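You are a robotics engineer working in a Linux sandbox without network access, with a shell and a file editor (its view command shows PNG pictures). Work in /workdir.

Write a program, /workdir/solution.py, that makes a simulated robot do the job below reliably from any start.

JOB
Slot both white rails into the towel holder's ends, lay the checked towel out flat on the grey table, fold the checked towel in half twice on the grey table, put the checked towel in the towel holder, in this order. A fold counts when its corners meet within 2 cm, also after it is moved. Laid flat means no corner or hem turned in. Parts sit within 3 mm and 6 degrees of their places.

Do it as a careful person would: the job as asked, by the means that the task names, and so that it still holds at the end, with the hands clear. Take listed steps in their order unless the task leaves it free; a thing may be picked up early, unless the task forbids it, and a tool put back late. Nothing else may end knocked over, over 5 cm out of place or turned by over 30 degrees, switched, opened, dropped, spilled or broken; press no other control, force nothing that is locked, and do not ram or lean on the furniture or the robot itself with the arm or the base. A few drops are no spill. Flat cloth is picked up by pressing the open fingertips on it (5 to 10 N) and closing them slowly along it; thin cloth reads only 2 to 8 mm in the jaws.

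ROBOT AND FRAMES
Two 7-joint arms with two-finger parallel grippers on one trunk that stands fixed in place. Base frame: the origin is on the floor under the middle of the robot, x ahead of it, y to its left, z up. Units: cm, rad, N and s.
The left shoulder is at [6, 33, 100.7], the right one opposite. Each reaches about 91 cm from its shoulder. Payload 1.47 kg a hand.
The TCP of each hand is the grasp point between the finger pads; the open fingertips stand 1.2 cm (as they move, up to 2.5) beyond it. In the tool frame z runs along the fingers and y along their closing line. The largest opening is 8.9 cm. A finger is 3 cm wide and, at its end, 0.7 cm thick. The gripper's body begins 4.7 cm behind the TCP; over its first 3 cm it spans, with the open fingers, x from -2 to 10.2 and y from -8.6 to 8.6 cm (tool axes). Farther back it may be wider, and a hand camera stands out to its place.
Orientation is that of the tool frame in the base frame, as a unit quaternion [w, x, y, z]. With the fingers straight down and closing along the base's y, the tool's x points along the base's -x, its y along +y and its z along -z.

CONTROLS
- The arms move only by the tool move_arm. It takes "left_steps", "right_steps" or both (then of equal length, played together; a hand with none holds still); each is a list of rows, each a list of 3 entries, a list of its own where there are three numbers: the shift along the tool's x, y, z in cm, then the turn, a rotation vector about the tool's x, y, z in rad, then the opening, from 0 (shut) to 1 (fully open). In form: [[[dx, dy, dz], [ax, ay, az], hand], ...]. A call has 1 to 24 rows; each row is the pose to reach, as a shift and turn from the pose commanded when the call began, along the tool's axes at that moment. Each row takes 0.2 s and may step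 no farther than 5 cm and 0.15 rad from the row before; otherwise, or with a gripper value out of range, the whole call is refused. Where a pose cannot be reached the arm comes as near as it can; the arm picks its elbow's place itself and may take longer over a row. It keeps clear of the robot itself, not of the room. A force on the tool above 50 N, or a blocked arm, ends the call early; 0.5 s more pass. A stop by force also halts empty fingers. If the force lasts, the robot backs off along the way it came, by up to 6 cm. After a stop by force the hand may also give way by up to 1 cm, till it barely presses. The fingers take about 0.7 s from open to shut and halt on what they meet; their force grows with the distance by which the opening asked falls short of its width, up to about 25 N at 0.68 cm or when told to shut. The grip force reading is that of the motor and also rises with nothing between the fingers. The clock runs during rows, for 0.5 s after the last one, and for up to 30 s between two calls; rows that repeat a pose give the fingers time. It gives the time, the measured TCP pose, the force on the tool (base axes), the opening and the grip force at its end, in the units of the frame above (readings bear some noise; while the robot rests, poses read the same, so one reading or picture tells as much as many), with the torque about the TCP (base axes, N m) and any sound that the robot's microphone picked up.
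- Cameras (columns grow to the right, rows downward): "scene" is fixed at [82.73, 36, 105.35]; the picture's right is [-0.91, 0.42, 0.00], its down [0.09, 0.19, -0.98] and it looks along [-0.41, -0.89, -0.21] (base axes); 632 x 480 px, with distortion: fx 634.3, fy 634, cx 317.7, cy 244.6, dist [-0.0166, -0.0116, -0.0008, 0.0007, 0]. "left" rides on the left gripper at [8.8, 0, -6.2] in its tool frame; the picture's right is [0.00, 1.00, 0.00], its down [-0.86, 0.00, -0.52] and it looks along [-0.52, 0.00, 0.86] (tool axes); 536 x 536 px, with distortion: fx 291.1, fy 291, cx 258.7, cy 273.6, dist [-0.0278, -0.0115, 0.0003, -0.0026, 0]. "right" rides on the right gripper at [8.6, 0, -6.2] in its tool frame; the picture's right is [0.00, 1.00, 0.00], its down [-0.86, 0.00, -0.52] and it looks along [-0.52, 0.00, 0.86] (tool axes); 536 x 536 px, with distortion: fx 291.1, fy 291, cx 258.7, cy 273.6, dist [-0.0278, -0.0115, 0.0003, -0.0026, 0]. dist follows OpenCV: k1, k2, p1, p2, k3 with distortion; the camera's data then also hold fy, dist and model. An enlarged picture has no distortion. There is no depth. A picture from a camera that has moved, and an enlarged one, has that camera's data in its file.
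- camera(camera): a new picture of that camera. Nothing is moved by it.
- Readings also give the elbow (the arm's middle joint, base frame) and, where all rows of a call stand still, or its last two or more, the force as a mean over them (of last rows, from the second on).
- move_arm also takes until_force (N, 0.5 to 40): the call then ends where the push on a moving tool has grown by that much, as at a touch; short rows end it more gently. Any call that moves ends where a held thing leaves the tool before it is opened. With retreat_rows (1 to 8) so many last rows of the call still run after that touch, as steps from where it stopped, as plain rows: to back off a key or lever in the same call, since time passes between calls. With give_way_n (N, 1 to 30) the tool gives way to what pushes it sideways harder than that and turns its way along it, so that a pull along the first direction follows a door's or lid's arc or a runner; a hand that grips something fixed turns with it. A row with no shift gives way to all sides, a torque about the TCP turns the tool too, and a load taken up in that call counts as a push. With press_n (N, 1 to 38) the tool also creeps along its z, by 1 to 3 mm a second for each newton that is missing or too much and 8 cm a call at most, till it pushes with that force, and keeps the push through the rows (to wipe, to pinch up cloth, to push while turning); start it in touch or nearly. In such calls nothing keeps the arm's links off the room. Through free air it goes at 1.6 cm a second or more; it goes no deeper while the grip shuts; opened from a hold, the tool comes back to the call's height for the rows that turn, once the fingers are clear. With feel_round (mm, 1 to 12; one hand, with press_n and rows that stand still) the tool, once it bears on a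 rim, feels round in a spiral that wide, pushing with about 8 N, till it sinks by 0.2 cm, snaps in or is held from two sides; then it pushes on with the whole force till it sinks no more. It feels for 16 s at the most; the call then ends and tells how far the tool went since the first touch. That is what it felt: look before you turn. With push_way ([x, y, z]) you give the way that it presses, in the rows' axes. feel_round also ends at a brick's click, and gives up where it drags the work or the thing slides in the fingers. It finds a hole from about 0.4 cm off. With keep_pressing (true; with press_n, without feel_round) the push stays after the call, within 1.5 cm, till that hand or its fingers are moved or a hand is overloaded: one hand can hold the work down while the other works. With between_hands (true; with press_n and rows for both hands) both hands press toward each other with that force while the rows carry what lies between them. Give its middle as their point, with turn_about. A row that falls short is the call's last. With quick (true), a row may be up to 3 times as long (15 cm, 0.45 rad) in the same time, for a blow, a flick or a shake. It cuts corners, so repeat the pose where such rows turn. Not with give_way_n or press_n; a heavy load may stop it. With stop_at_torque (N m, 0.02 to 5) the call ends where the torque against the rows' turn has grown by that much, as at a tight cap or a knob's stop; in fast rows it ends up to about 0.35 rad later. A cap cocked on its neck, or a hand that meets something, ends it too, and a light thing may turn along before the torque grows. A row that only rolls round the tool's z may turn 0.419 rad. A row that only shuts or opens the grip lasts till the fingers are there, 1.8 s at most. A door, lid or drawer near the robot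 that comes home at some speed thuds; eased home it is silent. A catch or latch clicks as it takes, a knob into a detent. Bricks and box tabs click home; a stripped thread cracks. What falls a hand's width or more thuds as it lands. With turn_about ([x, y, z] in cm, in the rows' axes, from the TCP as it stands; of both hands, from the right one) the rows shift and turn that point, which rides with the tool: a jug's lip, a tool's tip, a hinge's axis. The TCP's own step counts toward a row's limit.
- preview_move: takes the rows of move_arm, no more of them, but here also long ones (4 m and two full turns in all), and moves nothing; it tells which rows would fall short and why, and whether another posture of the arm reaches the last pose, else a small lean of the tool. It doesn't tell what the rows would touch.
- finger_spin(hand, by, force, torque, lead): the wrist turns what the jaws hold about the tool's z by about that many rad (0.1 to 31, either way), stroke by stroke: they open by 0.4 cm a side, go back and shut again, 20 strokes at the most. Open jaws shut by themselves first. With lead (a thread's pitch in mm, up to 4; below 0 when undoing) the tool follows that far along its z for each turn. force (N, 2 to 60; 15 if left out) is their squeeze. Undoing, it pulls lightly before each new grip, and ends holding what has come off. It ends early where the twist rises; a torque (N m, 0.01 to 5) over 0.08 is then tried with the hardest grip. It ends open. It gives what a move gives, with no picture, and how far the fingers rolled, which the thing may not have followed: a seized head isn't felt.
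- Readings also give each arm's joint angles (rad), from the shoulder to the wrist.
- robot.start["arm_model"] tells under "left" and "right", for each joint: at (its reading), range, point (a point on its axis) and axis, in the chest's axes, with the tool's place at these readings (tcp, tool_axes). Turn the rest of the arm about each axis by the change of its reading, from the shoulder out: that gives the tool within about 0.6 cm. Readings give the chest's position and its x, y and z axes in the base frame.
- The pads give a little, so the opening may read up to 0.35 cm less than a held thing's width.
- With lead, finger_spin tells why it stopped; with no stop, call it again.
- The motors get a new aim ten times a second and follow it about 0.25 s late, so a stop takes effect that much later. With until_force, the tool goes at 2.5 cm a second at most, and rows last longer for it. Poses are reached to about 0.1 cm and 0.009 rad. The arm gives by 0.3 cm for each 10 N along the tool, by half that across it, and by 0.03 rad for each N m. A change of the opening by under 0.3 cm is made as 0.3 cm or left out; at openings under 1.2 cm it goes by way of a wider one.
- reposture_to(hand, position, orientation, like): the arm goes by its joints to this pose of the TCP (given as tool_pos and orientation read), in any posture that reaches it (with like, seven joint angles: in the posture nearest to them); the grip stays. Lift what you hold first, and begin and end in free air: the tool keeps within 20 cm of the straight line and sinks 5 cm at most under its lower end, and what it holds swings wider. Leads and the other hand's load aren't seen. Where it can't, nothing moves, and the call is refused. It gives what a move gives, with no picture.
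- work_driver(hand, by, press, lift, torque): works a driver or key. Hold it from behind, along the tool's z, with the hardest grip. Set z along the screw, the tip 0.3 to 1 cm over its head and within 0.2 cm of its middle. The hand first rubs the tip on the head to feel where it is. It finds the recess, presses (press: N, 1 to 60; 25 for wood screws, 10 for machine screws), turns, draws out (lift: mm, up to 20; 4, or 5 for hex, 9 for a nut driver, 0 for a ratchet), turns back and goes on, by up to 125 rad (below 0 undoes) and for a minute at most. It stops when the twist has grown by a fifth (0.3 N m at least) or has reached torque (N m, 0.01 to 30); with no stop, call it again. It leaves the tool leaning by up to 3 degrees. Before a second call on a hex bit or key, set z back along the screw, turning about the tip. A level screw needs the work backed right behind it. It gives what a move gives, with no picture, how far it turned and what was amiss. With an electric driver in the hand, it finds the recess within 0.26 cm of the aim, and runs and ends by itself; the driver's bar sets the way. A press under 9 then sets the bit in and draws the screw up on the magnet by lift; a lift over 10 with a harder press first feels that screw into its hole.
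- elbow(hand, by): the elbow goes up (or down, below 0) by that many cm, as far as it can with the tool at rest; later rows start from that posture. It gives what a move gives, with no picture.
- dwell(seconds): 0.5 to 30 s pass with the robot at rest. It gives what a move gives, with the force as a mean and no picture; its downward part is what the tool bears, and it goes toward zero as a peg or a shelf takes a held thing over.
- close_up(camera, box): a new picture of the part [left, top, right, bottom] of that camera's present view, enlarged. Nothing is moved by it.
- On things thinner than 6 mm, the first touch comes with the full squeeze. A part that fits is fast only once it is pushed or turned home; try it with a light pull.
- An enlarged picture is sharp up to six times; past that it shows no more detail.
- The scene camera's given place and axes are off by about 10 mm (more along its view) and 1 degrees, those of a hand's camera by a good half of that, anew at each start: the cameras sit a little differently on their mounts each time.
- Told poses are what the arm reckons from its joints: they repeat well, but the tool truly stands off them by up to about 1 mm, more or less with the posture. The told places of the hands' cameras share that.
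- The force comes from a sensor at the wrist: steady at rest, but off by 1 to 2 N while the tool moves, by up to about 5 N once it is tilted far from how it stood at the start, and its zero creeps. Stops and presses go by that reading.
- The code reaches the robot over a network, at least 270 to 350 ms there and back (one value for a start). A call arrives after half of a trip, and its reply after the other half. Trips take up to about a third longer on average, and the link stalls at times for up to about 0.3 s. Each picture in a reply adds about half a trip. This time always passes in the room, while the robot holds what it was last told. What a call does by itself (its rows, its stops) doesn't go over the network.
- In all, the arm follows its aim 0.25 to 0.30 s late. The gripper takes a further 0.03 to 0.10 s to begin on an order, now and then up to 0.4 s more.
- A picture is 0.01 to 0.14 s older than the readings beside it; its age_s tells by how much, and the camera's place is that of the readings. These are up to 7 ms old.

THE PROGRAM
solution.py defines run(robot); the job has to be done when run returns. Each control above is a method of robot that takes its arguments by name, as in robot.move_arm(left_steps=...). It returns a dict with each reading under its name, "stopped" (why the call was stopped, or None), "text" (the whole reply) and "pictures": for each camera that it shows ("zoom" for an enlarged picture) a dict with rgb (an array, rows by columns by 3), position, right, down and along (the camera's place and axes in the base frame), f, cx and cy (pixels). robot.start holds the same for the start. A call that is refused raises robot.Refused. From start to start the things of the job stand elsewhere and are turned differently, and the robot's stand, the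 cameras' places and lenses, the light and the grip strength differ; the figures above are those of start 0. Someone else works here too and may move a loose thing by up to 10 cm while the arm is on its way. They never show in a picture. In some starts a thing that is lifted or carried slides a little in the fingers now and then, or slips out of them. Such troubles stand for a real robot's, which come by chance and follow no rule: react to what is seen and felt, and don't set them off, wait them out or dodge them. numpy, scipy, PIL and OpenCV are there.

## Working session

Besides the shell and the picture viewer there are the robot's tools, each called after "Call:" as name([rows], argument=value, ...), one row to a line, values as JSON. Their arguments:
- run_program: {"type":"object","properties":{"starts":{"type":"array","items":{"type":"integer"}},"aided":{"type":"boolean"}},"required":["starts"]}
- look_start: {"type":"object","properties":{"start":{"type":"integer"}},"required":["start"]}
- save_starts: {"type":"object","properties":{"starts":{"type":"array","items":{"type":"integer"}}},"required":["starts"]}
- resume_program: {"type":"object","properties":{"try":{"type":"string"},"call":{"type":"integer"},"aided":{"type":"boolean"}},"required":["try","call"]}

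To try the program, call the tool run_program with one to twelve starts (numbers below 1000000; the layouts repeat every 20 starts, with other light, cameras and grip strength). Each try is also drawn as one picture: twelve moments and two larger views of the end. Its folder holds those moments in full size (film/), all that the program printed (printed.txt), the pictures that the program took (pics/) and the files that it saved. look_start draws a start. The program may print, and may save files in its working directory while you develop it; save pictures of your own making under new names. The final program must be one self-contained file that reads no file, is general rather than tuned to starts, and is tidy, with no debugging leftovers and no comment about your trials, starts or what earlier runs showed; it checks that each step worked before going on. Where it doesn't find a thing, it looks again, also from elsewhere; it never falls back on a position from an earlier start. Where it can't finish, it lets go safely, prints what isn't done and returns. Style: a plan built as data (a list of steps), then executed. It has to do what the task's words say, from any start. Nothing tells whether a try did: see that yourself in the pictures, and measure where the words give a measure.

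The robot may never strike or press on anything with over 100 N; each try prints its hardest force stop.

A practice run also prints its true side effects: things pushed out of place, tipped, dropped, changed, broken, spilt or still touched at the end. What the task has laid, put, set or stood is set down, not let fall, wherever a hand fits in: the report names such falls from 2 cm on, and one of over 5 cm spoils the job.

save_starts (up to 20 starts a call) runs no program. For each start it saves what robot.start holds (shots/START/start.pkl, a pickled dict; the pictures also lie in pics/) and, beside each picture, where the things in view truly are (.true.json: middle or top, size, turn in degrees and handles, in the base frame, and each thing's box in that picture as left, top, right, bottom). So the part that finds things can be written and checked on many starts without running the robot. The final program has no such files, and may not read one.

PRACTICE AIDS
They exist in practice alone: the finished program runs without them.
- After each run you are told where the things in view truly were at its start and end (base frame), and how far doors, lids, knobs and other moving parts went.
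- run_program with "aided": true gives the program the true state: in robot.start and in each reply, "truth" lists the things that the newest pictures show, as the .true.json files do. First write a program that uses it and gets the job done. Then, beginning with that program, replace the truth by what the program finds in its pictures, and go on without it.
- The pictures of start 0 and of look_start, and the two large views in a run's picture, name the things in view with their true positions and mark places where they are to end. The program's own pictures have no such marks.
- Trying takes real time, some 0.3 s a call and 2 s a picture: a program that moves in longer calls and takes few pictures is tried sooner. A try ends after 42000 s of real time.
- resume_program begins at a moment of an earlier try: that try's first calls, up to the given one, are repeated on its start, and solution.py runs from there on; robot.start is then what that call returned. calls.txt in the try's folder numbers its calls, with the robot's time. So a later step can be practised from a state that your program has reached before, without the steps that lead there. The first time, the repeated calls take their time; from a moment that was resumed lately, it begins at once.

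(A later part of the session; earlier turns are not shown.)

```bash
cd /workdir && cat src/60_towel*
```

```text
# ---------------------------------------------------------------- spreading the towel

SIDE = {"left": 1, "right": -1}
PRESS = 7.0
PINCH_GAP, PINCH_DEPTH, PINCH_INSET = 4.3, 4.1, 1.7
CORNER_DEPTH = {"left": 3.3, "right": PINCH_DEPTH}
HOVER_Z = TABLE_Z + 9
CORNER_DROP, HEM_DROP = 52.0, 47.0
CLOSEST_LOW, CLOSEST_HIGH, UPRIGHT_REACH = 22.0, 13.0, 70.5
EASY_TWIST, SWING_ROWS, DRAG_HALF = 1.7, 6, 14.0
ONE_LAYER, ONE_FOLD, MANY_LAYERS = 0.09, 0.17, 0.65
CAMERAS_INWARD = {"left": PI / 2, "right": 3 * PI / 2}
Needs = collections.namedtuple("Needs", "turns zones spans")
LANE = Needs((-0.05, 0.55), (("anything", 5, (24, 24, 17, 17)), ("low things", 6, (24, 24, 17, 17)), ("tall things", 2, (9, 28, 19, 19))),
             ((SHOULDER["left"], (22, 12), 46, 74), (SHOULDER["right"], (22, -12), 46, 74)))


class TowelHands:
    """The ways in which the hands take cloth up and let it go. turns holds each hand's yaw against the way ahead."""

    def __init__(self, arms):
        self.arms = arms
        self.turns = dict.fromkeys(HANDS, PI)

    def pair(self, spot, half, height, lean=0.0, gap=0.0):
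        """Both hands side by side across a spot, their fingertips so high over the table.

        They lean ahead alike: by the given angle, or as far as the reach of either needs.
        """
        points, way = {hand: at_height(spot.at(0, SIDE[hand] * half), TABLE_Z + height) for hand in HANDS}, heading(spot.angle)
        needed = max(lean_to_reach(hand, points[hand] + [0, 0, 2.5], way=way) @ way for hand in HANDS)
        return {hand: fingertips_at(hand, points[hand], spot.angle + self.turns[hand], gap, max(lean, min(needed, 0.8)) * way)
                for hand in HANDS}

    def work_jaws(self, hands, gaps, **options):
        """Takes the jaws through these openings; opening jaws keep their tips at one height."""
        start = {hand: (self.arms.pos(hand), self.arms.axes(hand)) for hand in hands}
        self.arms.play([{hand: (pos + axes[:, 2] * max(tip_length(gaps[0]) - tip_length(gap), 0), axes, gap)
                         for hand, (pos, axes) in start.items()} for gap in gaps], **options)

    def descend(self, leg, ground=TABLE_Z):
        """Lowers the hands to the cloth; they stop where they meet something."""
        if not self.arms.go(leg, step=1.2, until_force=8) and max(self.arms.fingertips(hand)[2] for hand in leg) > ground + 3:
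            self.raise_hands(leg)
            raise Missed("the fingers met something on their way to the towel")

    def pinch(self, places, gap, least=ONE_FOLD, most=math.inf, ground=TABLE_Z):
        """Presses the open fingertips on the cloth and closes them along it. places maps hands to a point and a yaw."""
        def over(z):
            return {hand: fingertips_at(hand, at_height(point, z), yaw, gap) for hand, (point, yaw) in places.items()}

        arms = self.arms
        arms.go(over(HOVER_Z), rest=1)
        self.descend(over(TABLE_Z + 0.4), ground)
        self.work_jaws(places, [gap, *np.linspace(gap, 1.4, 6), 0.0], press_n=PRESS)
        log("pinch", [(hand, arms.fingertips(hand), arms.width(hand), arms.force(hand)[2], arms.here(hand).lean) for hand in places])
        if any(excess(arms.width(hand), least, most) for hand in places):
            self.unpinch(places, gap, HOVER_Z)
            raise Missed("a pinch caught too little cloth or too much")
        arms.holding |= set(places)

    def unpinch(self, hands, gap, z=HOVER_Z + 6):
        """Opens the jaws while they press, which draws the pinched ridge flat again, and lifts the hands."""
        self.arms.holding -= set(hands)
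        self.work_jaws(hands, [0.0] * 3 + [*np.linspace(1.4, gap, 7), gap], press_n=PRESS)
        self.raise_hands(hands, z)

    def move(self, *legs, **options):
        """Moves with cloth in the jaws, and makes sure that it is still there."""
        whole_way = self.arms.go(*legs, **options)
        log("  moved", self.arms.readings["t"], [(hand, self.arms.fingertips(hand), self.arms.width(hand)) for hand in sorted(self.arms.holding)])
        if any(self.arms.width(hand) < 0.07 for hand in self.arms.holding):
            raise Slipped("the towel has left the jaws")
        return whole_way

    def release(self, hands):
        self.arms.holding -= set(hands)
        self.arms.go({hand: self.arms.shifted(hand, 0, PINCH_GAP) for hand in hands})
        self.raise_hands(hands)

    def raise_hands(self, hands, z=HOVER_Z + 6):
        arms = self.arms
        arms.go({hand: arms.shifted(hand, np.array([0, 0, max(0.0, z - arms.fingertips(hand)[2])])) for hand in hands})

    def swing(self, stroke):
        """Swings the hanging towel by this stroke and back at its own pace, so that corners caught in its folds fall out."""
        start = {hand: (self.arms.pos(hand), self.arms.axes(hand)) for hand in self.arms.holding}
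        self.arms.play([{hand: (pos + at_height(stroke * (1 - math.cos(phase)) / 2, 0), axes, 0.0) for hand, (pos, axes) in start.items()}
                        for phase in np.arange(1, 3 * SWING_ROWS + 1) * 2 * PI / SWING_ROWS], quick=True)
        self.arms.call("dwell", seconds=1.0)


class Spreader(TowelHands):
    """Finds the towel, opens it out and lays it flat."""

    def __init__(self, arms, eye):
        super().__init__(arms)
        self.eye = eye
        self.holder = self.table = self.lane = self.where = self.cloth = self.half = None
        self.strung_out = False

    def survey(self, holder):
        """Finds the towel and the free part of the table, and chooses the lane in which it is to lie."""
        middle = np.array([52.0, holder.centre[1] + 40])
        views = [self.eye.look(middle + [0, aside], 55) for aside in (-10, 14)]
        self.holder, self.table = holder, Table(views, middle, holder)
        self.lane = next(self.table.spots(*LANE))
        self.where = self.lane.centre

    def follow(self, holder):
        """Surveys the table afresh if the holder has been moved."""
        if np.linalg.norm(holder.to_world(BOX_CORNERS * HOLDER_SIZE)[:, None] - self.holder.to_world(BOX_CORNERS * HOLDER_SIZE), axis=2).min(1).max() > 1.5:
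            self.survey(holder)

    def observe(self, distance=46, z=CLOTH_Z):
        """The whole towel as seen from above; it is looked for all round where it was last."""
        self.arms.park(["left"])
        others = [self.lane.centre, self.holder.centre[:2], self.lane.at(-10, 25), self.lane.at(20), self.lane.at(-20)]
        for _ in range(8):
            try:
                view = self.eye.look(self.where, distance)
                cloth = Cloth(view, self.where, z)
                dump("cloth", (view, self.where))
            except Trouble:
                if not others:
                    raise
                self.where, distance = others.pop(0), 55
                continue
            self.where = cloth.centre
            if cloth.whole:
                self.cloth = cloth
                log("cloth", cloth.centre, cloth.area, [round(c.flaw, 1) for c in cloth.corners()[:4]])
                return cloth
            distance = min(distance + 5, 58)
        raise Trouble("the towel could not be brought into view")

    def glance(self, point, height):
        """The towel near a point, seen from the right while the left hand holds it."""
        self.arms.go({"right": fingertips_at("right", at_height(point + [0, -2], TABLE_Z + height), PI / 2, FULL_GAP)}, rest=1)
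        view = self.eye.snap()
        dump("cloth", (view, point))
        truth()
        return Cloth(view, point)

    def corner_grips(self, hand, corner, extra):
        """The ways to pinch a corner, each a cost, a point, a yaw and the turn that then points the cloth at the other hand.

        The jaws close along an edge, as the weave runs.
        """
        lane, lead, other = self.lane, corner.inward, self.arms.here(HANDS[hand == "left"])
        if hand == "right":
            lead = max([lead, *corner.edges], key=lambda way: way @ (self.arms.fingertips("left")[:2] - corner.tip))
        for (along, across), half_turns in itertools.product((corner.edges, corner.edges[::-1]), (0, 1)):
            point = corner.tip + (CORNER_DEPTH[hand] + extra / 2) * along + (PINCH_INSET + extra) * across
            yaw = nearest_turn(angle_of(along) - PI / 2 + half_turns * PI, easy_yaw(hand, point), 2 * PI)
            aim = fingertips_at(hand, at_height(point, TABLE_Z), yaw, PINCH_GAP)
            tight = 1 - self.table.room(Spot(point, yaw).border(10.5, 4, 7.5, 7.5), "tall things").min()
            far = stretch(hand, aim.pos, orientation(yaw, aim.lean)) - WRIST_RANGE
            crowded = 12 - math.dist(point - LENS[0] * heading(yaw), other.pos[:2] - LENS[0] * heading(other.yaw))
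            easy = easy_yaw(hand, lane.at(-8, SIDE[hand] * 14))
            wanted = nearest_turn(yaw + lane.angle - SIDE[hand] * PI / 2 - angle_of(lead), easy if hand == "left" else yaw, 2 * PI)
            held = np.clip(wanted, easy - EASY_TWIST, easy + EASY_TWIST)
            yield (0.15 * (yaw - easy_yaw(hand, point))**2 + 12 * abs(aim.lean @ along) +
                   1.5 * aim.lean @ aim.lean + max(tight, 0) + max(far, 0) + max(crowded, 0) / 3 + max(2 - self.table.room(point), 0) +
                   abs(wanted - held) + 0.3 * abs(along @ lead)), point, yaw, held - lane.angle

    def pinch_corner(self, hand, find_corners, complaint):
        """Pinches the handiest corner that is found. After a miss it looks again, tries another way and asks less of the grip."""
        tried = []
        for extra, least, most in ((0.0, ONE_FOLD, MANY_LAYERS), (0.0, ONE_LAYER, MANY_LAYERS), (1.2, ONE_LAYER, math.inf)):
            ways = [(2 * corner.flaw + cost + sum(4 * math.cos(yaw - old_yaw)**2 + 1 for old, old_yaw in tried if math.dist(old, point) < 7),
                     point, yaw, turn)
                    for corner in find_corners() for cost, point, yaw, turn in self.corner_grips(hand, corner, extra)]
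            if not ways:
                raise Trouble(complaint)
            cost, point, yaw, self.turns[hand] = min(ways, key=lambda way: way[0])
            log("grip", hand, cost, point, yaw, self.turns[hand])
            with contextlib.suppress(Missed, OutOfReach):
                return self.pinch({hand: (point, yaw)}, PINCH_GAP, least, most)
            self.raise_hands([hand])
            tried.append((point, yaw))
        raise Trouble("the towel's corner cannot be pinched")

    def tips(self, hand, point, height):
        return {hand: fingertips_at(hand, at_height(point, TABLE_Z + height), self.lane.angle + self.turns[hand], 0.0)}

    def abreast(self, ahead, half, height):
        return self.pair(self.lane.moved(ahead), half, height)

    def distances(self, spot, half):
        """How far the hands would be from their shoulders, on either side of a spot."""
        return [np.linalg.norm(spot.at(0, SIDE[hand] * half) - SHOULDER[hand][:2]) for hand in HANDS]

    def nearest(self, ahead, half, least):
        """The place along the lane, no nearer than ahead, that keeps both hands so far from their shoulders."""
        while min(self.distances(self.lane.moved(ahead), half)) < least:
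            ahead += 1
        return ahead

    def fetch(self, cloth):
        """Brings a towel that has fallen in or by the holder back to the lane."""
        arms = self.arms
        points, depth = cloth.chart.points[cloth.mask], ndimage.distance_transform_edt(cloth.mask)[cloth.mask]
        to_rim = abs((abs(self.holder.to_local(at_height(points, TABLE_Z))[:, :2]) - HOLDER_SIZE[:2] / 2).max(1))
        point = points[np.argmax(np.minimum(depth * cloth.chart.cell, 4) + np.minimum(to_rim, 8))]
        self.pinch({"right": (point, closing_yaw("right", point, heading(self.holder.angle)))}, 6.0, ground=RIM_Z)
        self.turns["right"] = PI
        self.move({"right": arms.shifted("right", np.array([0, 0, 45]))}, self.tips("right", self.lane.at(-5, -5), 48), step=3)
        self.put_down()

    def heap_corners(self):
        """The corners of the towel as it lies. If it has been strung out, the end that hung lowest is a true one."""
        cloth = self.observe()
        if (abs(self.holder.to_local(at_height(cloth.centre, TABLE_Z))[:2]) < HOLDER_SIZE[:2] / 2 + 6).all():
            self.fetch(cloth)
            cloth = self.observe()
        self.arms.park(["right"])
        corners, tail = cloth.corners(), cloth.tip_toward(-heading(self.lane.angle))
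        return corners + [replace(tail, flaw=min(tail.flaw, 0.4) if self.strung_out else 9.0)]

    def take_corner(self):
        self.pinch_corner("left", self.heap_corners, "no corner of the towel is in sight")
        self.strung_out = False

    def swing_by_corner(self, hand):
        middle = self.lane.at(-6)
        stroke = 24 * SIDE[hand] * left_of(outward(hand, middle))
        self.move({hand: self.arms.shifted(hand, np.array([0, 0, 12]))}, self.tips(hand, middle - stroke / 2, CORNER_DROP + 5), step=3, rest=1)
        self.swing(stroke)

    def take_diagonal(self):
        """Hangs the towel from the left hand, brushes its lowest corner along the table and takes that with the right."""
        line = Spot(self.lane.at(-9, -3), self.lane.angle + 1.1).moved(26)
        self.swing_by_corner("left")
        self.move(self.tips("left", line.at(-39), CORNER_DROP + 4), step=2.5, rest=3)
        self.move(self.tips("left", line.at(-37), CORNER_DROP), self.tips("left", line.at(-21), CORNER_DROP - 6),
                  self.tips("left", line.centre, 28), step=2.5)

        def tail():
            corner = self.glance(line.at(-28), 22).tip_toward(-heading(line.angle))
            log("tail", corner.tip, corner.flaw, np.linalg.norm(corner.tip - line.centre))
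            return [corner] if corner.flaw < TRUE_CORNER or math.dist(corner.tip, line.centre) > 22 else []

        self.pinch_corner("right", tail, "the towel does not hang from a corner")
        if math.dist(self.arms.fingertips("right")[:2], line.centre) < 18:
            self.release(["left"])
            self.move({"right": self.arms.shifted("right", np.array([0, 0, 18]))}, step=3)
            raise Trouble("the left hand had no true corner")

    def tauten(self, spot):
        """Draws the hands apart till the cloth between them pulls; gives half of a span that is just short of that."""
        self.move({"right": self.arms.shifted("right", np.array([0, 0, 8]))}, self.pair(spot, 11.3, 32), step=3)
        self.move(self.pair(spot, 26, 32), step=0.5, until_force=4)
        span = np.linalg.norm(self.arms.fingertips("left") - self.arms.fingertips("right"))
        log("taut", span, self.arms.force("left"), self.arms.force("right"))
        return span / 2 - 0.5

    def lay_flaps(self, spot):
        """Lays the two corners that hang between the hands on the table, and frees the right hand."""
        line = spot.moved(0, self.half - 24.5)
        self.move(self.pair(line.moved(9), self.half, 30), step=2, rest=3)
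        self.move(*[self.pair(line.moved(ahead), self.half, height) for ahead, height in ((7, 27), (-3, 22), (-14, 11))], step=2.5)
        with contextlib.suppress(OutOfReach):
            self.move({**self.tips("left", spot.at(-13, 24), 11), **self.tips("right", spot.at(-15, -11), 2)}, step=2.5)
        self.release(["right"])

    def take_hem(self):
        """Stretches the diagonal, and then trades the right hand's corner for the one next to the left hand's."""
        spot = self.lane.moved(self.nearest(-21, 11, CLOSEST_LOW) + 15)

        def next_corner():
            corners = self.glance(spot.at(4, 3), 30).corners()
            log("flaps", [(np.round(spot.locate(c.tip), 1), c.flaw) for c in corners[:5]])
            return [corner for corner in corners if corner.flaw < 2.3 and np.linalg.norm(corner.tip - spot.at(2, 9)) < 9]

        self.half = self.tauten(spot)
        if self.half > TOWEL_WIDTH / 2:
            self.lay_flaps(spot)
            self.pinch_corner("right", next_corner, "no corner lies next to the held one")
            self.half = self.tauten(spot)
        if self.half > TOWEL_WIDTH / 2:
            raise Trouble("the corners in hand do not end one hem")

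    def hang(self):
        """Lifts the towel clear by both hands and swings it out."""
        self.move(self.abreast(self.nearest(-24, self.half, CLOSEST_LOW) + 14, self.half, HEM_DROP + 1), step=3, rest=1)
        self.swing(-14 * heading(self.lane.angle))

    def lay_back(self):
        """Lays the towel down toward the robot, so that its free hem lies open; the rest piles up at the lane's near end."""
        half, lane = self.half, self.lane
        self.hang()
        start = self.farthest(half, 73)
        run = min(start - 17 - self.nearest(-26, half, CLOSEST_LOW), 36)
        path = [(start - 3, 43.5), (start - 17, 38), (start - 17 - run, 38 - run), (start - 17 - run + min(36 - run, 6), 2)]
        self.move(self.abreast(start, half, HEM_DROP - 1), step=2.5, rest=3)
        self.move(*[self.abreast(ahead, half, height) for ahead, height in path], step=2.5)
        self.release(HANDS)
        self.where = lane.at(start - 15 - run / 2)

    def drag(self, spot, half, distance):
        """Presses the closed fingertips on the cloth beside a spot, and draws it so far ahead."""
        def over(ahead, height, wider=0):
            return self.pair(spot.moved(ahead), half + wider, height)

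        self.turns = dict(CAMERAS_INWARD)
        self.arms.go(over(-5, 20, 3), over(0, 7), rest=1)
        self.descend(over(0, 0.4))
        self.arms.step_through([over(ahead, 0.1) for ahead in [0, 0, *np.linspace(0, distance, min(8 + round(abs(distance)), 22))]], press_n=PRESS)
        log("dragged", [(hand, self.arms.fingertips(hand), self.arms.force(hand), self.arms.here(hand).lean) for hand in HANDS])
        self.raise_hands(HANDS)
        self.where = self.where + distance * heading(spot.angle)

    def farthest(self, half, reach):
        """The last place along the lane that keeps both hands within this reach of their shoulders."""
        return max(ahead for ahead in range(-20, 27) if max(self.distances(self.lane.moved(ahead), half)) < reach)

    def lay_away(self, aside):
        """Lays the towel down away from the robot, and undoes the pinches by opening the jaws while they press.

        aside is how far the middle between the hands lies to the left of the towel's.
        """
        def at(ahead, height, lean=0.0):
            return self.pair(self.lane.moved(ahead, aside), self.half, height, lean)

        start = self.nearest(-33, self.half, CLOSEST_HIGH)
        end = min(self.farthest(self.half, UPRIGHT_REACH - 2), max(start + 47, 15))
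        self.move(at(start, 45), step=2, rest=3)
        self.move(at(start + 2, 42), at(start + 14, 36.5), at(end - 2, 3, 0.45), step=2.5)
        self.move(at(end, 0.5, 0.45), at(end, 0.4), step=0.8)
        truth('scene')
        self.unpinch(HANDS, PINCH_GAP + 0.5)
        self.where = self.lane.at(end - 19)

    def inset(self, cloth, hem, hand):
        """How far from the towel's side a hand pinches the hem: farther in if that corner is turned in or lies by something."""
        corner = hem.moved(0, SIDE[hand] * TOWEL_WIDTH / 2)
        for inset in PINCH_INSET + np.array([0, 2.7, 4.7])[int(cloth.gap_to(corner.centre) > 1.2):]:
            if self.table.room(corner.moved(-PINCH_DEPTH, -SIDE[hand] * inset).border(4, 4, 1.5, 1.5), "low things").min() > 0.9:
                break
        return inset

    def relay(self, cloth):
        """Takes the towel by its far hem and lays it out. A hem beyond the upright hands' reach is only drawn nearer."""
        hem = cloth.hem_toward(heading(self.lane.angle))
        if hem is None:
            raise Trouble("the towel's far hem does not lie open")
        insets = {hand: self.inset(cloth, hem, hand) for hand in HANDS}
        aside = (insets["right"] - insets["left"]) / 2
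        spot = hem.moved(-PINCH_DEPTH, aside)
        self.half, self.turns = (TOWEL_WIDTH - sum(insets.values())) / 2, dict(CAMERAS_INWARD)
        beyond = max(self.distances(spot, self.half)) - UPRIGHT_REACH
        log("relay", hem.centre, hem.angle, insets, beyond)
        if beyond > 0:
            self.drag(hem.moved(-15), DRAG_HALF - 1.5, -1.1 * beyond - 3)
            raise Missed("the hem was out of reach")
        self.arms.go(self.pair(spot.moved(-5), self.half + 2, 20, gap=PINCH_GAP))
        self.pinch({hand: (spot.at(0, SIDE[hand] * self.half), spot.angle + self.turns[hand]) for hand in HANDS}, PINCH_GAP)
        self.half -= 0.2
        self.move(self.pair(spot.moved(-5), self.half, 12), step=3)
        self.hang()
        self.lay_away(aside)

    def far_hem(self, cloth):
        """The middle of the laid towel's far hem, facing outward, and how far a part of that hem lags behind."""
        right, left = sorted(sorted(cloth.quadrangle()[0], key=lambda corner: self.lane.locate(corner)[0])[2:],
                             key=lambda corner: self.lane.locate(corner)[1])
        hem = Spot((left + right) / 2, angle_of(left - right) - PI / 2)
        right, *between, left = (cloth.outline[np.argsort(np.linalg.norm(cloth.outline - hem.at(0, aside), axis=1))[:20]].mean(0)
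                                 for aside in np.linspace(-DRAG_HALF, DRAG_HALF, 9))
        hem = Spot((left + right) / 2, angle_of(left - right) - PI / 2)
        if math.cos(hem.angle - self.lane.angle) < 0.9:
            raise Missed("the towel lies askew")
        log("far hem", hem.centre, hem.angle, np.linalg.norm(left - right), [hem.locate(point)[0] for point in between])
        return hem, -min(hem.locate(point)[0] for point in between)

    def smooth(self, cloth):
        """Draws the towel straight, and to the middle of the lane, by the very edge of its far hem."""
        hem = self.far_hem(cloth)[0]
        slack = TOWEL_LENGTH - side_lengths(cloth.quadrangle()[0])[::2].min()
        short = TOWEL_LENGTH / 2 - self.lane.locate(hem.centre)[0]
        log("smooth", slack, short)
        self.drag(hem.moved(-0.8), DRAG_HALF, np.clip(max(short, slack + 2), 3, 16))

    def uncurl(self, cloth):
        """If a part of the far hem stands up, draws the towel back, so that it falls over outward."""
        hem, lag = self.far_hem(cloth)
        if lag > 0.55:
            self.drag(hem.moved(-15), DRAG_HALF - 1.5, -4.5)
        else:
            self.smooth(cloth)

    @staticmethod
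    def is_flat(cloth):
        corners, stray = cloth.quadrangle()
        log("flat?", side_lengths(corners), stray, [cloth.gap_to(corner) for corner in corners], corners.ravel())
        return (stray < 0.75 and max(cloth.gap_to(corner) for corner in corners) < 1.1 and
                (abs(side_lengths(corners) - [TOWEL_LENGTH + 0.15, TOWEL_WIDTH] * 2) < [0.65, 0.9] * 2).all())

    def lay_flat(self):
        """Lays the towel down and smooths it, again and again, till it is seen to be flat."""
        remedies = []
        for _ in range(11):
            cloth = self.observe()
            truth()
            if self.is_flat(cloth):
                return
            remedies = remedies or [self.relay, self.uncurl, self.smooth, self.smooth]
            try:
                remedies.pop(0)(cloth)
            except (Missed, Slipped) as trouble:
                log("remedy failed", repr(trouble))
                remedies.clear()
                self.put_down()
        raise Trouble("the towel does not come to lie flat")

    def string_out(self, hand):
        """Lays the towel that hangs from this hand along the lane, so that its lowest end lies open."""
        start = self.nearest(-27, 0, CLOSEST_LOW)
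        end = max(ahead for ahead in range(-20, 21) if np.linalg.norm(self.lane.at(ahead) - SHOULDER[hand][:2]) < 82)
        self.swing_by_corner(hand)
        self.move(self.tips(hand, self.lane.at(start), CORNER_DROP + 4), step=2.5, rest=3)
        self.move(*[self.tips(hand, self.lane.at(ahead), height)
                    for ahead, height in ((start + 2, CORNER_DROP), (start + 18, CORNER_DROP - 7), (end, 2.5))], step=2.5)
        self.strung_out = True

    def put_down(self):
        """Frees the hands. If one still holds the towel, it first sets it down in the lane."""
        arms = self.arms
        keepers = [hand for hand in HANDS if hand in arms.holding and arms.width(hand) > 0.07][:1]
        arms.holding = set(keepers)
        others = [hand for hand in HANDS if hand not in keepers]
        self.release(others)
        arms.park(others)
        self.where, self.turns = self.lane.centre, dict.fromkeys(HANDS, PI)
        for hand in keepers:
            tips = arms.fingertips(hand)
            way = np.linspace(tips[:2], self.lane.centre, 20)
            spot = way[np.argmax(np.minimum(self.table.room(way, "tall things") - 13, self.table.room(way) - 3).clip(None, 0))]
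            with contextlib.suppress(Slipped):
                if tips[2] < TABLE_Z + 15:
                    self.move(self.tips(hand, spot, 12), self.tips(hand, spot, 2.5), step=2)
                else:
                    self.string_out(hand)
            self.release([hand])
        arms.park(keepers)
```

```bash
cd /workdir && cat src/70_folds* src/80_stow* src/90_plan*
```

```text
# ---------------------------------------------------------------- folding the towel

CREASE_GAP, CREASE_INSET = 4.8, 1.8
RIDGE_LIFT = 4.0
TWO_LAYERS_PINCHED, TWO_LAYERS_HUNG = 0.47, 0.33
BRUSH, LOW_LEAN = 11.0, 0.75


@dataclass
class Fold:
    """How a fold is made: the hands pinch the crease at both ends, lift it and lay it down toward the robot.

    turn is the hands' yaw against the way ahead, and landing tells what the place needs where the towel is laid.
    lean is how far the hands lie back as the towel first touches: the less it bends there, the less its layers shift.
    A double towel is laid down in one quick stroke, which gives its layers no time to shift.
    """
    double: bool
    turn: float
    lean: float
    landing: Needs


FIRST_FOLD = Fold(False, PI / 2, 0.6, Needs(
    (0.5, 1.1),
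    (("anything", 3.5, (12, 15, 17, 17)), ("low things", 2, (18, 0, 18, 17)), ("tall things", 2, (22, 20, 25, 17))),
    ((SHOULDER["left"], (10, 0), 40, 67), (SHOULDER["right"], (-10, 0), 34, 67), (SHOULDER["right"], (-19, 15), 28, 99),
     (np.zeros(2), (-19, 15), 28, 99), (SHOULDER["left"], (23, 15), 40, 78), (SHOULDER["right"], (23, -15), 40, 78))))
SECOND_FOLD = Fold(True, 3 * PI / 2, 1.4, Needs(
    (-0.35, 0.1),
    (("anything", 5, (9, 15, 14, 12)), ("low things", 2, (20, 0, 13, 13)), ("tall things", 2, (22, 9, 13, 21))),
    ((SHOULDER["left"], (20, 10), 40, 77), (SHOULDER["right"], (20, -10), 40, 77), (SHOULDER["left"], (-8, 10), 50, 99),
     (SHOULDER["right"], (-8, -10), 45, 99), (np.zeros(2), (-8, 0), 46, 99))))

Outline = collections.namedtuple("Outline", "ground distance length width stray taper")
HALF = Outline(TABLE_Z + 0.4, 36, 34.8, 24.6, 1.6, 1.5)
QUARTER = Outline(TABLE_Z + 0.8, 30, 24.6, 17.7, 1.0, 1.0)
STOWED = Outline(FLOOR_Z + 0.8, 30, 26.0, 18.5, 1.3, 1.5)


class Folder(TowelHands):
    """Folds the flat towel. packet is where it lies after a fold, facing along the crease to the left."""

    def __init__(self, arms, spreader):
        super().__init__(arms)
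        self.spreader = spreader
        self.packet = self.crease = self.half = self.flap = None

    def find_crease(self, fold):
        """Finds the line that halves the towel's long sides; gives where the hands are to pinch it, along those sides."""
        corners = self.spreader.cloth.quadrangle()[0]
        ends, sides = (corners[[0, 2]] + corners[[1, 3]]) / 2, corners[[0, 3]] - corners[[1, 2]]
        self.crease = Spot(ends.mean(0), nearest_turn(angle_of(ends[1] - ends[0]) - PI / 2, 0))
        self.half = np.linalg.norm(ends[1] - ends[0]) / 2 - CREASE_INSET
        self.flap = np.linalg.norm(sides, axis=1).mean() / 2
        self.turns = dict.fromkeys(HANDS, fold.turn + nearest_turn(angle_of(sides.sum(0)) - self.crease.angle, 0))
        log("crease", self.crease.centre, math.degrees(self.crease.angle), "skew", 1000 * (self.turns["left"] - fold.turn))
        self.arms.go(self.pair(self.crease, self.half + 4, 21, gap=CREASE_GAP))
        return {hand: (self.crease.at(0, SIDE[hand] * self.half), self.crease.angle + self.turns[hand]) for hand in HANDS}

    def pinch_single(self):
        self.pinch(self.find_crease(FIRST_FOLD), CREASE_GAP)
        truth('scene')

    def pinch_double(self):
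        """Raises a ridge in both layers from the edge where they are joined, and then pinches it at the hems.

        If the lower layer is not caught, the ridge is laid flat again.
        """
        places = self.find_crease(SECOND_FOLD)
        point, yaw = places["right"]
        self.pinch({"right": places["right"]}, CREASE_GAP)
        span = 2 * self.half - 3
        lifted = self.crease.at(0, span - math.sqrt(span**2 - RIDGE_LIFT**2) - self.half)
        self.move({"right": fingertips_at("right", at_height(lifted, TABLE_Z + 0.3 + RIDGE_LIFT), yaw, 0.0)}, step=1.4)
        if self.arms.width("right") > TWO_LAYERS_HUNG:
            for wider in (0.0, 0.3, 0.6):
                with contextlib.suppress(Missed):
                    self.pinch({"left": places["left"]}, CREASE_GAP + wider, TWO_LAYERS_PINCHED)
                    truth('scene')
                    return
                truth('scene')
        self.move({"right": fingertips_at("right", at_height(point, TABLE_Z + 0.4), yaw, 0.0)}, step=1.4)
        self.unpinch(["right"], CREASE_GAP)
        raise Missed("the jaws do not catch the lower layer")

    def fold_path(self, fold, landing, lean):
        """The legs that carry the hanging towel to a landing, those that brush it down there, and those of a jerk.

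        The jerk takes up the slack that friction would leave in the outer layers. Each stage of the last two
        is a way ahead of where the crease is to lie, a height and a lean.
        """
        crease, drop, low = self.crease, self.flap - 1.2, min(lean, LOW_LEAN)
        end = landing.moved(-drop / 2)
        start = end.moved(drop + BRUSH + 3)
        carry = [self.pair(Spot(crease.centre + share * (start.centre - crease.centre), crease.angle + share * (start.angle - crease.angle)),
                           self.half, drop + 4) for share in np.linspace(0, 1, 5)] + [self.pair(start, self.half, drop + 4, lean)]
        brush = [(drop + BRUSH + 2, drop + 1.2, lean)]
        jerk = [(3.5, 2, low), (1.5, 1.2, low), (0.5, 1, low), (0, 0.8, low)]
        if fold.double:
            jerk[:0] = [(drop + 2, drop - 5, lean), (9.5, 4, (lean + low) / 2), (7.5, 1.5, low), (7.5, 1.5, low),
                        (10, 2.3, low), (13, 3, low), (13, 3, low)]
        else:
            brush += [(drop + 2, drop - 3.5, lean), (9, 3.5, (lean + low) / 2), (7.5, 1.5, low), (13, 3, low)]
        return carry, *([self.pair(end.moved(ahead), self.half, height, leant) for ahead, height, leant in part] for part in (brush, jerk))

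    def choose_landing(self, fold):
        """The best place for the folded towel that the arms can follow it to, and the lean that they manage there."""
        landings = list(self.spreader.table.spots(*fold.landing))
        for k, less in sorted(itertools.product(range(len(landings)), range(4)), key=lambda way: way[0] + 5 * way[1]):
            way = landings[k], fold.lean * (1 - 0.15 * less)
            if self.arms.can_go(*itertools.chain(*self.fold_path(fold, *way))):
                return way
        return landings[0], 0.3

    def fold(self, fold):
        """Lifts the pinched crease and lays the towel down."""
        landing, lean = self.choose_landing(fold)
        log("landing", landing.centre, math.degrees(landing.angle), lean)
        carry, brush, jerk = self.fold_path(fold, landing, lean)
        self.move(carry[0], step=2.5)
        truth('scene')
        if fold.double and min(self.arms.width(hand) for hand in HANDS) < TWO_LAYERS_HUNG:
            raise Slipped("the lower layer has left the jaws")
        self.move(*carry[1:], step=2, rest=3)
        self.move(*brush, step=2)
        log("hover", [self.arms.readings[hand + "_joint angles"] for hand in HANDS], [self.arms.readings[hand + "_elbow"] for hand in HANDS])
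        truth('scene')
        self.arms.step_through(jerk, quick=True)
        log("laid", [self.arms.readings[hand + "_joint angles"] for hand in HANDS])
        truth('scene')
        self.leave(heading(landing.angle))
        self.spreader.where, self.packet = landing.centre, Spot(landing.centre, landing.angle + PI / 2)

    def leave(self, ahead):
        """Opens the jaws a little, draws the fingers back off the crease, and takes the hands up and away."""
        arms = self.arms
        arms.holding.clear()
        arms.go({hand: arms.shifted(hand, 0, 1.5) for hand in HANDS})
        with contextlib.suppress(OutOfReach):
            arms.go({hand: arms.shifted(hand, -4 * arms.axes(hand)[:, 2]) for hand in HANDS}, step=1)
        with contextlib.suppress(OutOfReach):
            arms.go({hand: arms.shifted(hand, at_height(6 * ahead, 16)) for hand in HANDS})
        log("left", [arms.readings[hand + "_joint angles"] for hand in HANDS])
        arms.park()

    def check(self, outline):
        """Sees that the folded towel has no more than the outline that it has when its corners meet."""
        cloth = self.spreader.observe(outline.distance, outline.ground)
        corners, stray = cloth.quadrangle()
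        self.packet = Spot(corners.mean(0), nearest_turn(angle_of((corners[[0, 3]] - corners[[1, 2]]).sum(0)), self.packet.angle))
        dump("packet", self.packet)
        sides, (length, width) = side_lengths(corners), cloth.chart.box_round(cloth.mask)[2:]
        log("folded", sides, stray, (length, width), corners.ravel())
        truth()
        if stray > outline.stray or length > outline.length or width > outline.width or abs(sides[1] - sides[3]) > outline.taper:
            raise Trouble("the towel's corners do not meet")
        if outline is not STOWED and self.spreader.table.room(corners, "low things").min() < 0:
            raise Trouble("the folded towel does not lie on the bare table")


# ---------------------------------------------------------------- putting the folded towel in the holder

PACKET_LENGTH, PACKET_WIDTH, PACKET_THICKNESS = TOWEL_LENGTH / 2, TOWEL_WIDTH / 2, 0.3
SLIDE_PRESS, SLIDE_LEAD, GATE_GAP = 4.0, 3.5, 4.2
SCOOP_DEPTH, SCOOP_OUTSIDE, FOUR_LAYERS = 4.4, 1.5, 0.36
TOW_HEIGHT, TOW_LEAN, TOW_LENGTH = 9.0, -0.15, 12.0
TAIL_HOME, TAIL_RADIUS = 7.6, 8.0


def packet_border(spot):
    return spot.border(PACKET_LENGTH / 2, PACKET_LENGTH / 2, PACKET_WIDTH / 2, PACKET_WIDTH / 2)


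def handier_turn(spots):
    """How far the right wrist must twist to close the jaws along each of these spots, and its yaw against them."""
    return min((max(abs(nearest_turn(spot.angle + turn - easy_yaw("right", spot.centre), 0, 2 * PI)) for spot in spots), turn)
               for turn in (PI / 2, -PI / 2))


@dataclass
class Route:
    """How the folded towel is towed to its home: it comes in askew by bend, and its tail follows an arc."""
    home: Spot
    bend: float

    def tail(self, share):
        """Where the part that trails on the ground is, with this share of the bend still to go."""
        bend = share * self.bend
        return Spot(self.home.at(TAIL_HOME + TAIL_RADIUS * abs(math.sin(bend)), math.copysign(TAIL_RADIUS * (1 - math.cos(bend)), bend)),
                    self.home.angle + bend)

    def gate(self):
        """Where the towel lies before the holder when the tow begins."""
        entry = self.tail(1)
        rim = max(entry.locate(corner)[0] for corner in rectangle(self.home.centre, self.home.angle, *HOLDER_SIZE[:2]))
        return entry.moved(rim + GATE_GAP + PACKET_LENGTH / 2)

    def tow(self):
        """The hand's places on the way, each with a height and a lean."""
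        end = self.home.moved(SCOOP_DEPTH - PACKET_LENGTH / 2)
        return ([(self.tail(1).moved(-3), TOW_HEIGHT, TOW_LEAN)] +
                [(self.tail(share).moved(share - 1 - TOW_LENGTH), TOW_HEIGHT - 2 + 2 * share, TOW_LEAN) for share in np.linspace(1, 0, 6)] +
                [(end.moved(0.3), 3.0, 0.0), (end.moved(-0.2), 1.5, 0.0)])


class Stower(TowelHands):
    """Tows the folded towel into the holder. Its loose end never hangs, so that its layers stay as they are.

    Its spots face from the towel's closed edge, where all layers are joined, to that loose end.
    """

    def __init__(self, arms, folder, work):
        super().__init__(arms)
        self.folder, self.spreader, self.work = folder, folder.spreader, work
        self.route = None

    def confirm_holder(self):
        self.work.confirm()
        self.spreader.follow(self.work.holder)

    def slide_path(self, gate):
        start = self.folder.packet
        swing = nearest_turn(gate.angle - start.angle, 0, 2 * PI)
        return [Spot(start.centre + share * (gate.centre - start.centre), start.angle + share * swing) for share in np.linspace(0, 1, 7)]

    def route_cost(self, route):
        table, gate = self.spreader.table, route.gate()
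        path, edge = self.slide_path(gate), gate.moved(SCOOP_DEPTH / 2 - PACKET_LENGTH / 2)
        spans = [math.dist(point, SHOULDER["right"][:2]) for point in (gate.at(-SLIDE_LEAD), edge.centre)]
        twist = max(handier_turn(path)[0], handier_turn([edge] + [spot for spot, _, _ in route.tow()])[0])
        crowded = max(max(1 - table.room(packet_border(spot), "low things").min(),
                          -table.room(spot.moved(-SLIDE_LEAD).border(9, 9, 11, 11), "tall things").min(), 0) for spot in path[1:])
        return (3 * route.bend**2 + excess(np.array(spans), 25, UPRIGHT_REACH - 1).max()**2 / 2 + 20 * max(twist - 2.2, 0) + 5 * crowded +
                max(1 - table.room(packet_border(gate)).min(), 0)**2 / 4)

    def slide(self, gate):
        """Presses the open fingertips on the towel, and slides it over the table to the gate."""
        arms, path = self.arms, self.slide_path(gate)
        turn = handier_turn(path)[1]

        def over(spot, z):
            return {"right": fingertips_at("right", at_height(spot.at(-SLIDE_LEAD), z), spot.angle + turn, FULL_GAP)}

        arms.go(over(path[0], HOVER_Z), rest=1)
        self.descend(over(path[0], TABLE_Z + 1.0))
        arms.step_through([over(path[0], TABLE_Z + 0.6)] * 4, press_n=SLIDE_PRESS)
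        arms.go(*[over(spot, arms.fingertips("right")[2]) for spot in path[1:]], step=1.5, press_n=SLIDE_PRESS)
        log("slid", arms.fingertips("right"), arms.force("right"), arms.here("right").lean)
        self.raise_hands(["right"])
        self.spreader.where, self.folder.packet = gate.centre, gate

    def line_up(self):
        """Chooses the route into the holder, and slides the towel till it is seen to lie at its gate."""
        holder = self.work.holder
        self.route = min((Route(Spot(holder.centre[:2], holder.angle + half_turns * PI), bend)
                          for half_turns in (0, 1) for bend in np.linspace(-1.5, 1.5, 61)), key=self.route_cost)
        gate = self.route.gate()
        log("route", self.route.home.centre, math.degrees(self.route.home.angle), self.route.bend, gate.centre, self.route_cost(self.route))
        for _ in range(4):
            packet = self.folder.packet
            log("at gate?", gate.locate(packet.centre), nearest_turn(packet.angle - gate.angle, 0, 2 * PI))
            if math.dist(packet.centre, gate.centre) < 1.2 and math.cos(packet.angle - gate.angle) > 0.995:
                return
            self.slide(gate)
            self.folder.check(QUARTER)
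        raise Trouble("the folded towel does not follow the hand")

    def scoop(self):
        """Gathers all layers at the closed edge into the right hand: one finger pins them, the other comes from outside."""
        arms, wide, edge = self.arms, SCOOP_DEPTH + SCOOP_OUTSIDE, self.folder.packet.moved(-PACKET_LENGTH / 2)
        self.turns["right"] = turn = handier_turn([edge] + [spot for spot, _, _ in self.route.tow()])[1]

        def pose(gap, z):
            """The hand tilts so that the outer finger is on the table while the inner one is on the cloth."""
            thickness = np.interp(gap, [2, wide - 1.5], [PACKET_THICKNESS + 0.15, PACKET_THICKNESS])
            return {"right": fingertips_at("right", at_height(edge.at(SCOOP_DEPTH - gap / 2), z), edge.angle + turn, gap,
                                           math.asin(thickness / (gap + FINGER_THICKNESS)) * heading(edge.angle))}

        arms.go(pose(wide, HOVER_Z), rest=1)
        self.descend(pose(wide, TABLE_Z + 0.4))
        arms.step_through([pose(gap, TABLE_Z) for gap in [wide] * 4 + [*np.linspace(wide, 1.3, 13)[1:]]], press_n=PRESS)
        log("scooping", arms.fingertips("right"), arms.width("right"), arms.force("right"), arms.here("right").lean)
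        self.work_jaws(["right"], [0.0], press_n=PRESS)
        log("scoop", arms.fingertips("right"), arms.width("right"))
        truth('scene')
        if arms.width("right") < FOUR_LAYERS:
            self.let_go(edge.moved(SCOOP_DEPTH), 0.5)
            raise Missed("the jaws did not catch all layers of the folded towel")
        arms.holding.add("right")

    def towing(self, spot, height, lean=0.0, gap=0.0):
        return {"right": fingertips_at("right", at_height(spot.centre, TABLE_Z + height), spot.angle + self.turns["right"], gap,
                                       lean * heading(spot.angle))}

    def let_go(self, spot, height):
        """Opens the jaws with the inner finger standing still, so that the gathered edge unrolls."""
        self.arms.holding.clear()
        self.arms.step_through([self.towing(spot.moved(-gap / 2), height, gap=gap) for gap in [*np.linspace(1.3, 4.8, 6), 4.8, 4.8]])
        self.raise_hands(["right"])

    def tow(self):
        grip, path = self.folder.packet.moved(SCOOP_DEPTH - PACKET_LENGTH / 2), self.route.tow()
        self.move(self.towing(grip.moved(-0.3), 3), self.towing(grip.moved(-3), TOW_HEIGHT, TOW_LEAN), step=1.5, rest=1)
        truth('scene')
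        self.move(*[self.towing(*place) for place in path[:2]], step=1.5)
        truth('scene')
        self.move(*[self.towing(*place) for place in path[2:]], step=1.4, rest=1)
        log("stow force", self.arms.force("right"))
        truth('scene')
        self.let_go(*path[-1][:2])
        self.spreader.where, self.folder.packet = self.route.home.centre, self.route.home

    def check(self):
        """Sees that the towel lies inside the holder, still folded."""
        self.folder.check(STOWED)
        log("in holder", self.route.home.locate(self.folder.packet.centre), self.folder.packet.angle - self.route.home.angle)
        corners = at_height(self.spreader.cloth.quadrangle()[0], FLOOR_Z)
        if (abs(self.work.holder.to_local(corners)[:, :2]) > [SLOT_OFFSET, HOLDER_SIZE[1] / 2]).any():
            raise Trouble("the towel is not wholly inside the holder")


# ---------------------------------------------------------------- the plan

PATIENCE = 2400.0


@dataclass
class Step:
    """act raises Trouble unless it has worked. The hands are then freed, and the work goes back to a named step.

    Where back_to names several, they take turns from one failure to the next.
    """
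    name: str
    act: Callable
    free_hands: Callable
    back_to: list
    tries: int = 8


def clear_away(arms):
    """Opens both hands and takes them away from the work."""
    arms.holding.clear()
    arms.go({hand: arms.shifted(hand, 0, FULL_GAP) for hand in HANDS})
    arms.park()


def make_plan(arms):
    eye = Eye(arms)
    work, spreader = HolderWork(arms, eye), Spreader(arms, eye)
    folder = Folder(arms, spreader)
    stower = Stower(arms, folder, work)
    clear, put_down = partial(clear_away, arms), spreader.put_down
    log(keep(arms, eye, work, spreader, folder, stower))
    aside, rails, survey = "take the hands aside", "find the rails", "find room on the table"
    hang, flat, stowed = "take the towel by a corner", "lay the towel flat", "see that it lies folded in the holder"
    half, quarter = "see that the first fold meets", "see that the second fold meets"
    return [
        Step(aside, arms.park, clear, [aside]),
        Step("calibrate the camera", work.calibrate, clear, [aside]),
        Step(rails, work.inspect, clear, [rails]),
        Step("slot the first rail", partial(work.fill, 1), clear, [rails]),
        Step("slot the second rail", partial(work.fill, 2), clear, [rails]),
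        Step(survey, lambda: spreader.survey(work.holder), clear, [survey]),
        Step(hang, spreader.take_corner, put_down, [hang]),
        Step("take the opposite corner", spreader.take_diagonal, put_down, [hang], 12),
        Step("take it by a hem", spreader.take_hem, put_down, [hang], 12),
        Step("lay it down by that hem", spreader.lay_back, put_down, [hang]),
        Step(flat, spreader.lay_flat, put_down, [hang]),
        Step("pinch its middle", folder.pinch_single, put_down, [flat]),
        Step("fold it in half", partial(folder.fold, FIRST_FOLD), put_down, [hang]),
        Step(half, partial(folder.check, HALF), clear, [flat]),
        Step("pinch its new middle", folder.pinch_double, put_down, [half, flat], 12),
        Step("fold it in half again", partial(folder.fold, SECOND_FOLD), put_down, [hang]),
        Step("look at the holder again", stower.confirm_holder, clear, [rails]),
        Step(quarter, partial(folder.check, QUARTER), clear, [hang]),
        Step("slide the folded towel up to the holder", stower.line_up, clear, [quarter]),
        Step("gather its closed edge", stower.scoop, clear, [quarter]),
        Step("draw it into the holder", stower.tow, put_down, [quarter]),
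        Step(stowed, stower.check, clear, [hang]),
        Step("take the hands clear", clear, clear, [stowed]),
    ]


def execute(plan, arms):
    """Works through the plan; gives the steps that are left undone."""
    names, failures, index = [step.name for step in plan], collections.Counter(), 0
    while index < len(plan):
        step = plan[index]
        try:
            log(begin(step))
            step.act()
            index += 1
        except Trouble as trouble:
            print(f"Could not {step.name}: {trouble}.")
            log("TROUBLE", repr(trouble))
            with contextlib.suppress(Trouble):
                step.free_hands()
            index = names.index(step.back_to[failures[step.name] % len(step.back_to)])
            failures[step.name] += 1
            if failures[step.name] == step.tries or arms.readings["t"] > PATIENCE:
                break
    return plan[index:]


def run(robot):
    arms = Arms(robot)
    undone = execute(make_plan(arms), arms)
    if undone:
        with contextlib.suppress(Trouble):
            clear_away(arms)
        print("Not done: " + "; ".join(step.name for step in undone) + ".")
    else:
        print("The rails are slotted, and the folded towel is in the holder.")
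```

```bash
cd /workdir && cat dev/log.py dev/h9.py dev/build.sh dev/kit.py; cat dev/t12.py dev/zs.py dev/c4.py
```

```text
import pickle
LOG = open('log.txt', 'w')
np.set_printoptions(precision=2, suppress=True, linewidth=250, legacy='1.25')
def _r(a): return round(a, 2) if isinstance(a, float) else [_r(b) for b in a] if isinstance(a, (list, tuple)) else a
def log(*a):
    if a and a[0] is not None: print(*map(_r, a), file=LOG, flush=True)
_N = [0]
_KINDS = (View, Body, Spot, Table, Chart, Corner)
def _plain(o):
    if isinstance(o, (list, tuple)): return [_plain(b) for b in o]
    if isinstance(o, _KINDS): return dict({k: _plain(v) for k, v in o.__dict__.items()}, _class=type(o).__name__)
    return o
def _unplain(o):
    if isinstance(o, list): return [_unplain(b) for b in o]
    if isinstance(o, dict) and '_class' in o:
        x = object.__new__(globals()[o['_class']]); x.__dict__.update({k: _unplain(v) for k, v in o.items() if k != '_class'}); return x
    return o
def dump(name, o):
    _N[0] += 1; pickle.dump(_plain(o), open(f'dump_{_N[0]:02d}_{name}.pkl', 'wb'))
_ARMS = []
_STATE = ['mount', 'holder', 'held', 'filled', 'table', 'lane', 'where', 'tail', 'strung_out', 'trail', 'landing', 'packet', 'crease', 'half', 'flap', 'turns', 'way']
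def keep(*things): _ARMS[:] = things
def begin(step):
    t = _ARMS[0].readings['t']
    log('STEP', step.name, t)
    pickle.dump([{k: _plain(v) for k, v in x.__dict__.items() if k in _STATE} for x in _ARMS[1:]], open(f'state_{t:06.1f}.pkl', 'wb'))
def restore(state):
    for x, d in zip(_ARMS[1:], state): x.__dict__.update({k: _unplain(v) for k, v in d.items()})
def truth(cam='right'):
    r = _ARMS[0].call('camera', camera=cam) if cam == 'scene' else _ARMS[0].readings
    t = [t for t in r.get('truth', []) if t['name'] == 'checked towel']
    if t:
        C = np.array(t[0]['own_corners'])
        log('   TRUTH', (C - [*C.mean(0)[:2], 74]).round(1).tolist(), C.mean(0)[:2], t[0]['lies_open'], t[0]['top_z'], 'pairs', np.array([np.linalg.norm(C[i] - C[j]) for i, j in ((0, 3), (1, 2), (0, 1), (3, 2), (0, 2), (1, 3))]).round(1))
        return C
_SCENE = []
def peek(point, w=60, tag=''):
    arms = _ARMS[0]
    if not _SCENE: _SCENE.append(View(arms.call('camera', camera='scene')['pictures']['scene'], np.zeros(6)))
    u, v = _SCENE[0].project(np.asarray(point, float)[None])[0]
    u, v = np.clip(u, w, 631 - w), np.clip(v, w * .75, 479 - w * .75)
    r = arms.call('close_up', camera='scene', box=[int(u - w), int(v - w * .75), int(u + w), int(v + w * .75)])
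    log('peek', tag, r.get('t', arms.readings['t']))
_begin = begin
def begin(step):
    if _ARMS[0].readings['t'] > CAP and ('a corner' in step.name or 'rail' in step.name or 'flat' in step.name): raise SystemError('time')
    _begin(step)
CAP = 620
def run(robot):
    arms = Arms(robot)
    try: print([s.name for s in execute(make_plan(arms), arms)])
    except SystemError: print('time cap')
#!/bin/bash
# build.sh [dev files appended] | final
cd /workdir
if [ "$1" == final ]; then cat src/*.py | grep -v -E '^\s*(log|dump|truth)\(' > solution.py; else cat src/*.py dev/log.py $@ > solution.py; fi
python3 -c "import ast;ast.parse(open('solution.py').read())"; date
import os, sys, glob, json, pickle, importlib.util, types, time
sys.path.insert(0, '/workdir/dev')
import numpy as np, cv2
from tools import load
from mont import mont
from lay import things
S = types.ModuleType('S'); sys.modules['S'] = S
exec(compile(''.join(open(f).read() for f in sorted(glob.glob('/workdir/src/*.py'))), 'src', 'exec'), S.__dict__)
def sdir(s): return f'/workdir/runs/023_start{s}' if s < 9 else f'/workdir/runs/024_start{s}'
def views(d, mount=None, cam='right'):
    mount = np.zeros(6) if mount is None else mount
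    return [S.View(load(f), mount) for f in sorted(glob.glob(d + f'/pics/*_{cam}.png')) if '/000_' not in f]
np.set_printoptions(precision=2, suppress=True, linewidth=170)
def _r(a): return round(float(a), 2) if isinstance(a, float) else [_r(b) for b in a] if isinstance(a, (list, tuple)) else a
S.log = lambda *a: print(*map(_r, a)); S.dump = lambda *a: None
def undump(f):
    def un(o):
        if isinstance(o, list): return [un(b) for b in o]
        if isinstance(o, dict) and '_class' in o:
            x = object.__new__(getattr(S, o.pop('_class'))); x.__dict__.update(o); return x
        return o
    return un(pickle.load(open(f, 'rb')))
from t11 import *
import sys
ims=[]
for r in sys.argv[1:]:
    r,_,sel=r.partition(':')
    fs=sorted(glob.glob(f'/workdir/runs/{r}/dump_*_cloth.pkl'))
    if sel: fs=[fs[int(k)] for k in sel.split(',')]
    for f in fs:
        v,near=undump(f)
        try: im=draw(S.Cloth(v,near),27)[::-1,::-1].copy()
        except Exception as e: print(f,e); continue
        cv2.putText(im,r[4:]+' '+os.path.basename(f)[5:7],(4,16),0,.55,(0,0,255),1); ims.append(im)
mont(ims,'/workdir/tmp/m.png',6,320)
import cv2, numpy as np, sys, glob
def crop(f, w=85, h=65, k=3):
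    im=cv2.imread(f); b,g,r=[im[...,j].astype(float) for j in range(3)]
    m=((g-b>38)&(r>g)&(r-g<50)&(g>0.68*r)).astype(np.uint8)
    m=cv2.morphologyEx(cv2.morphologyEx(m,cv2.MORPH_OPEN,np.ones((3,3),np.uint8)),cv2.MORPH_CLOSE,np.ones((9,9),np.uint8))
    n,l,s,c=cv2.connectedComponentsWithStats(m); x,y=c[1+np.argmax(s[1:,4])].astype(int) if n>1 else (316,240)
    x=np.clip(x,w,631-w); y=np.clip(y,h,479-h)
    o=cv2.resize(im[y-h:y+h,x-w:x+w],None,fx=k,fy=k,interpolation=cv2.INTER_CUBIC)
    cv2.putText(o,f.split('/')[-3][-3:]+' '+f.split('/')[-1][:3],(4,16),0,.55,(0,0,255),1,cv2.LINE_AA); return o
out=[]
for r in sys.argv[1:]:
    r,_,sel=r.partition(':')
    fs=[f for f in sorted(glob.glob(f'/workdir/runs/{r}/pics/*scene.png'),key=lambda f:int(f.split('/')[-1].split('_')[0])) if '/000_' not in f]
    if sel: fs=[fs[int(k)] for k in sel.split(',') if -len(fs)<=int(k)<len(fs)]
    out+=[crop(f,130,100,1.45) for f in fs]
while len(out)%4: out.append(out[0]*0)
cv2.imwrite('/workdir/tmp/m.png',np.vstack([np.hstack(out[k:k+4]) for k in range(0,len(out),4)]))
"""corner offsets in the packet's frame (along: closed edge->hem, across: crease->open side), bottom to top"""
import sys,glob,re,ast,numpy as np
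np.set_printoptions(precision=1,suppress=True,linewidth=200)
for d in sorted(sum([glob.glob(f'/workdir/runs/{a}*') for a in sys.argv[1:]],[])):
    L=open(d+'/log.txt').read().splitlines(); step=''
    for i,l in enumerate(L):
        if l.startswith('STEP'): step=l[5:45]
        if l.startswith('pinch') and 'new middle' in step or l.startswith('scoop '): print('    ',d[-3:],l[:6],re.findall(r'\]\)?,? (\d\.\d+)',l)[:1],l[8:14] if l[0]=='p' else '')
        if l.startswith('folded') and i+1<len(L) and 'TRUTH' in L[i+1]:
            nums=[np.array(x.split(),float) for x in re.findall(r'\[([-\d\. ]+)\]',l)]
            q=nums[-1].reshape(4,2); t=L[i+1]
            C=np.array(ast.literal_eval(t[t.index('[['):t.index(']]')+2])); m=np.array(re.search(r'\]\] \[([^\]]*)\]',t).group(1).split(),float)
            C[:,:2]+=m
            box=re.search(r'\] ([\d.inf]+) \[([\d.]+), ([\d.]+)\]',l).groups()
            if nums[0].max()>30:
                k=np.argmin([np.linalg.norm((q[j]+q[(j+1)%4])/2-m) for j in range(4)]); ac=q[(k+1)%4]-q[k]; ac/=np.linalg.norm(ac); al=np.array([ac[1],-ac[0]])
                P=np.c_[(C[:,:2]-m)@al,(C[:,:2]-m)@ac]
                print(d[-12:],'half: 0-3',P[0]-P[3],'1-2',P[1]-P[2],'z',C[:,2],'x',P[:,1],box); continue
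            k=np.argmin(np.linalg.norm(q-m,axis=1)); e=sorted([q[k]-q[(k+1)%4],q[k]-q[k-1]],key=np.linalg.norm); ac,al=[v/np.linalg.norm(v) for v in e]
            o=np.argsort(C[:,2]); P=np.c_[(C[:,:2]-q[k])@al,(C[:,:2]-q[k])@ac]
            D=np.linalg.norm(C[:,None]-C,axis=2).max()
            print(d[-12:],step[:22].ljust(22),'ids',o,'along',P[o,0],'across',P[o,1],'z',C[o,2],'max %.1f'%D,'sides',nums[0],box)
```

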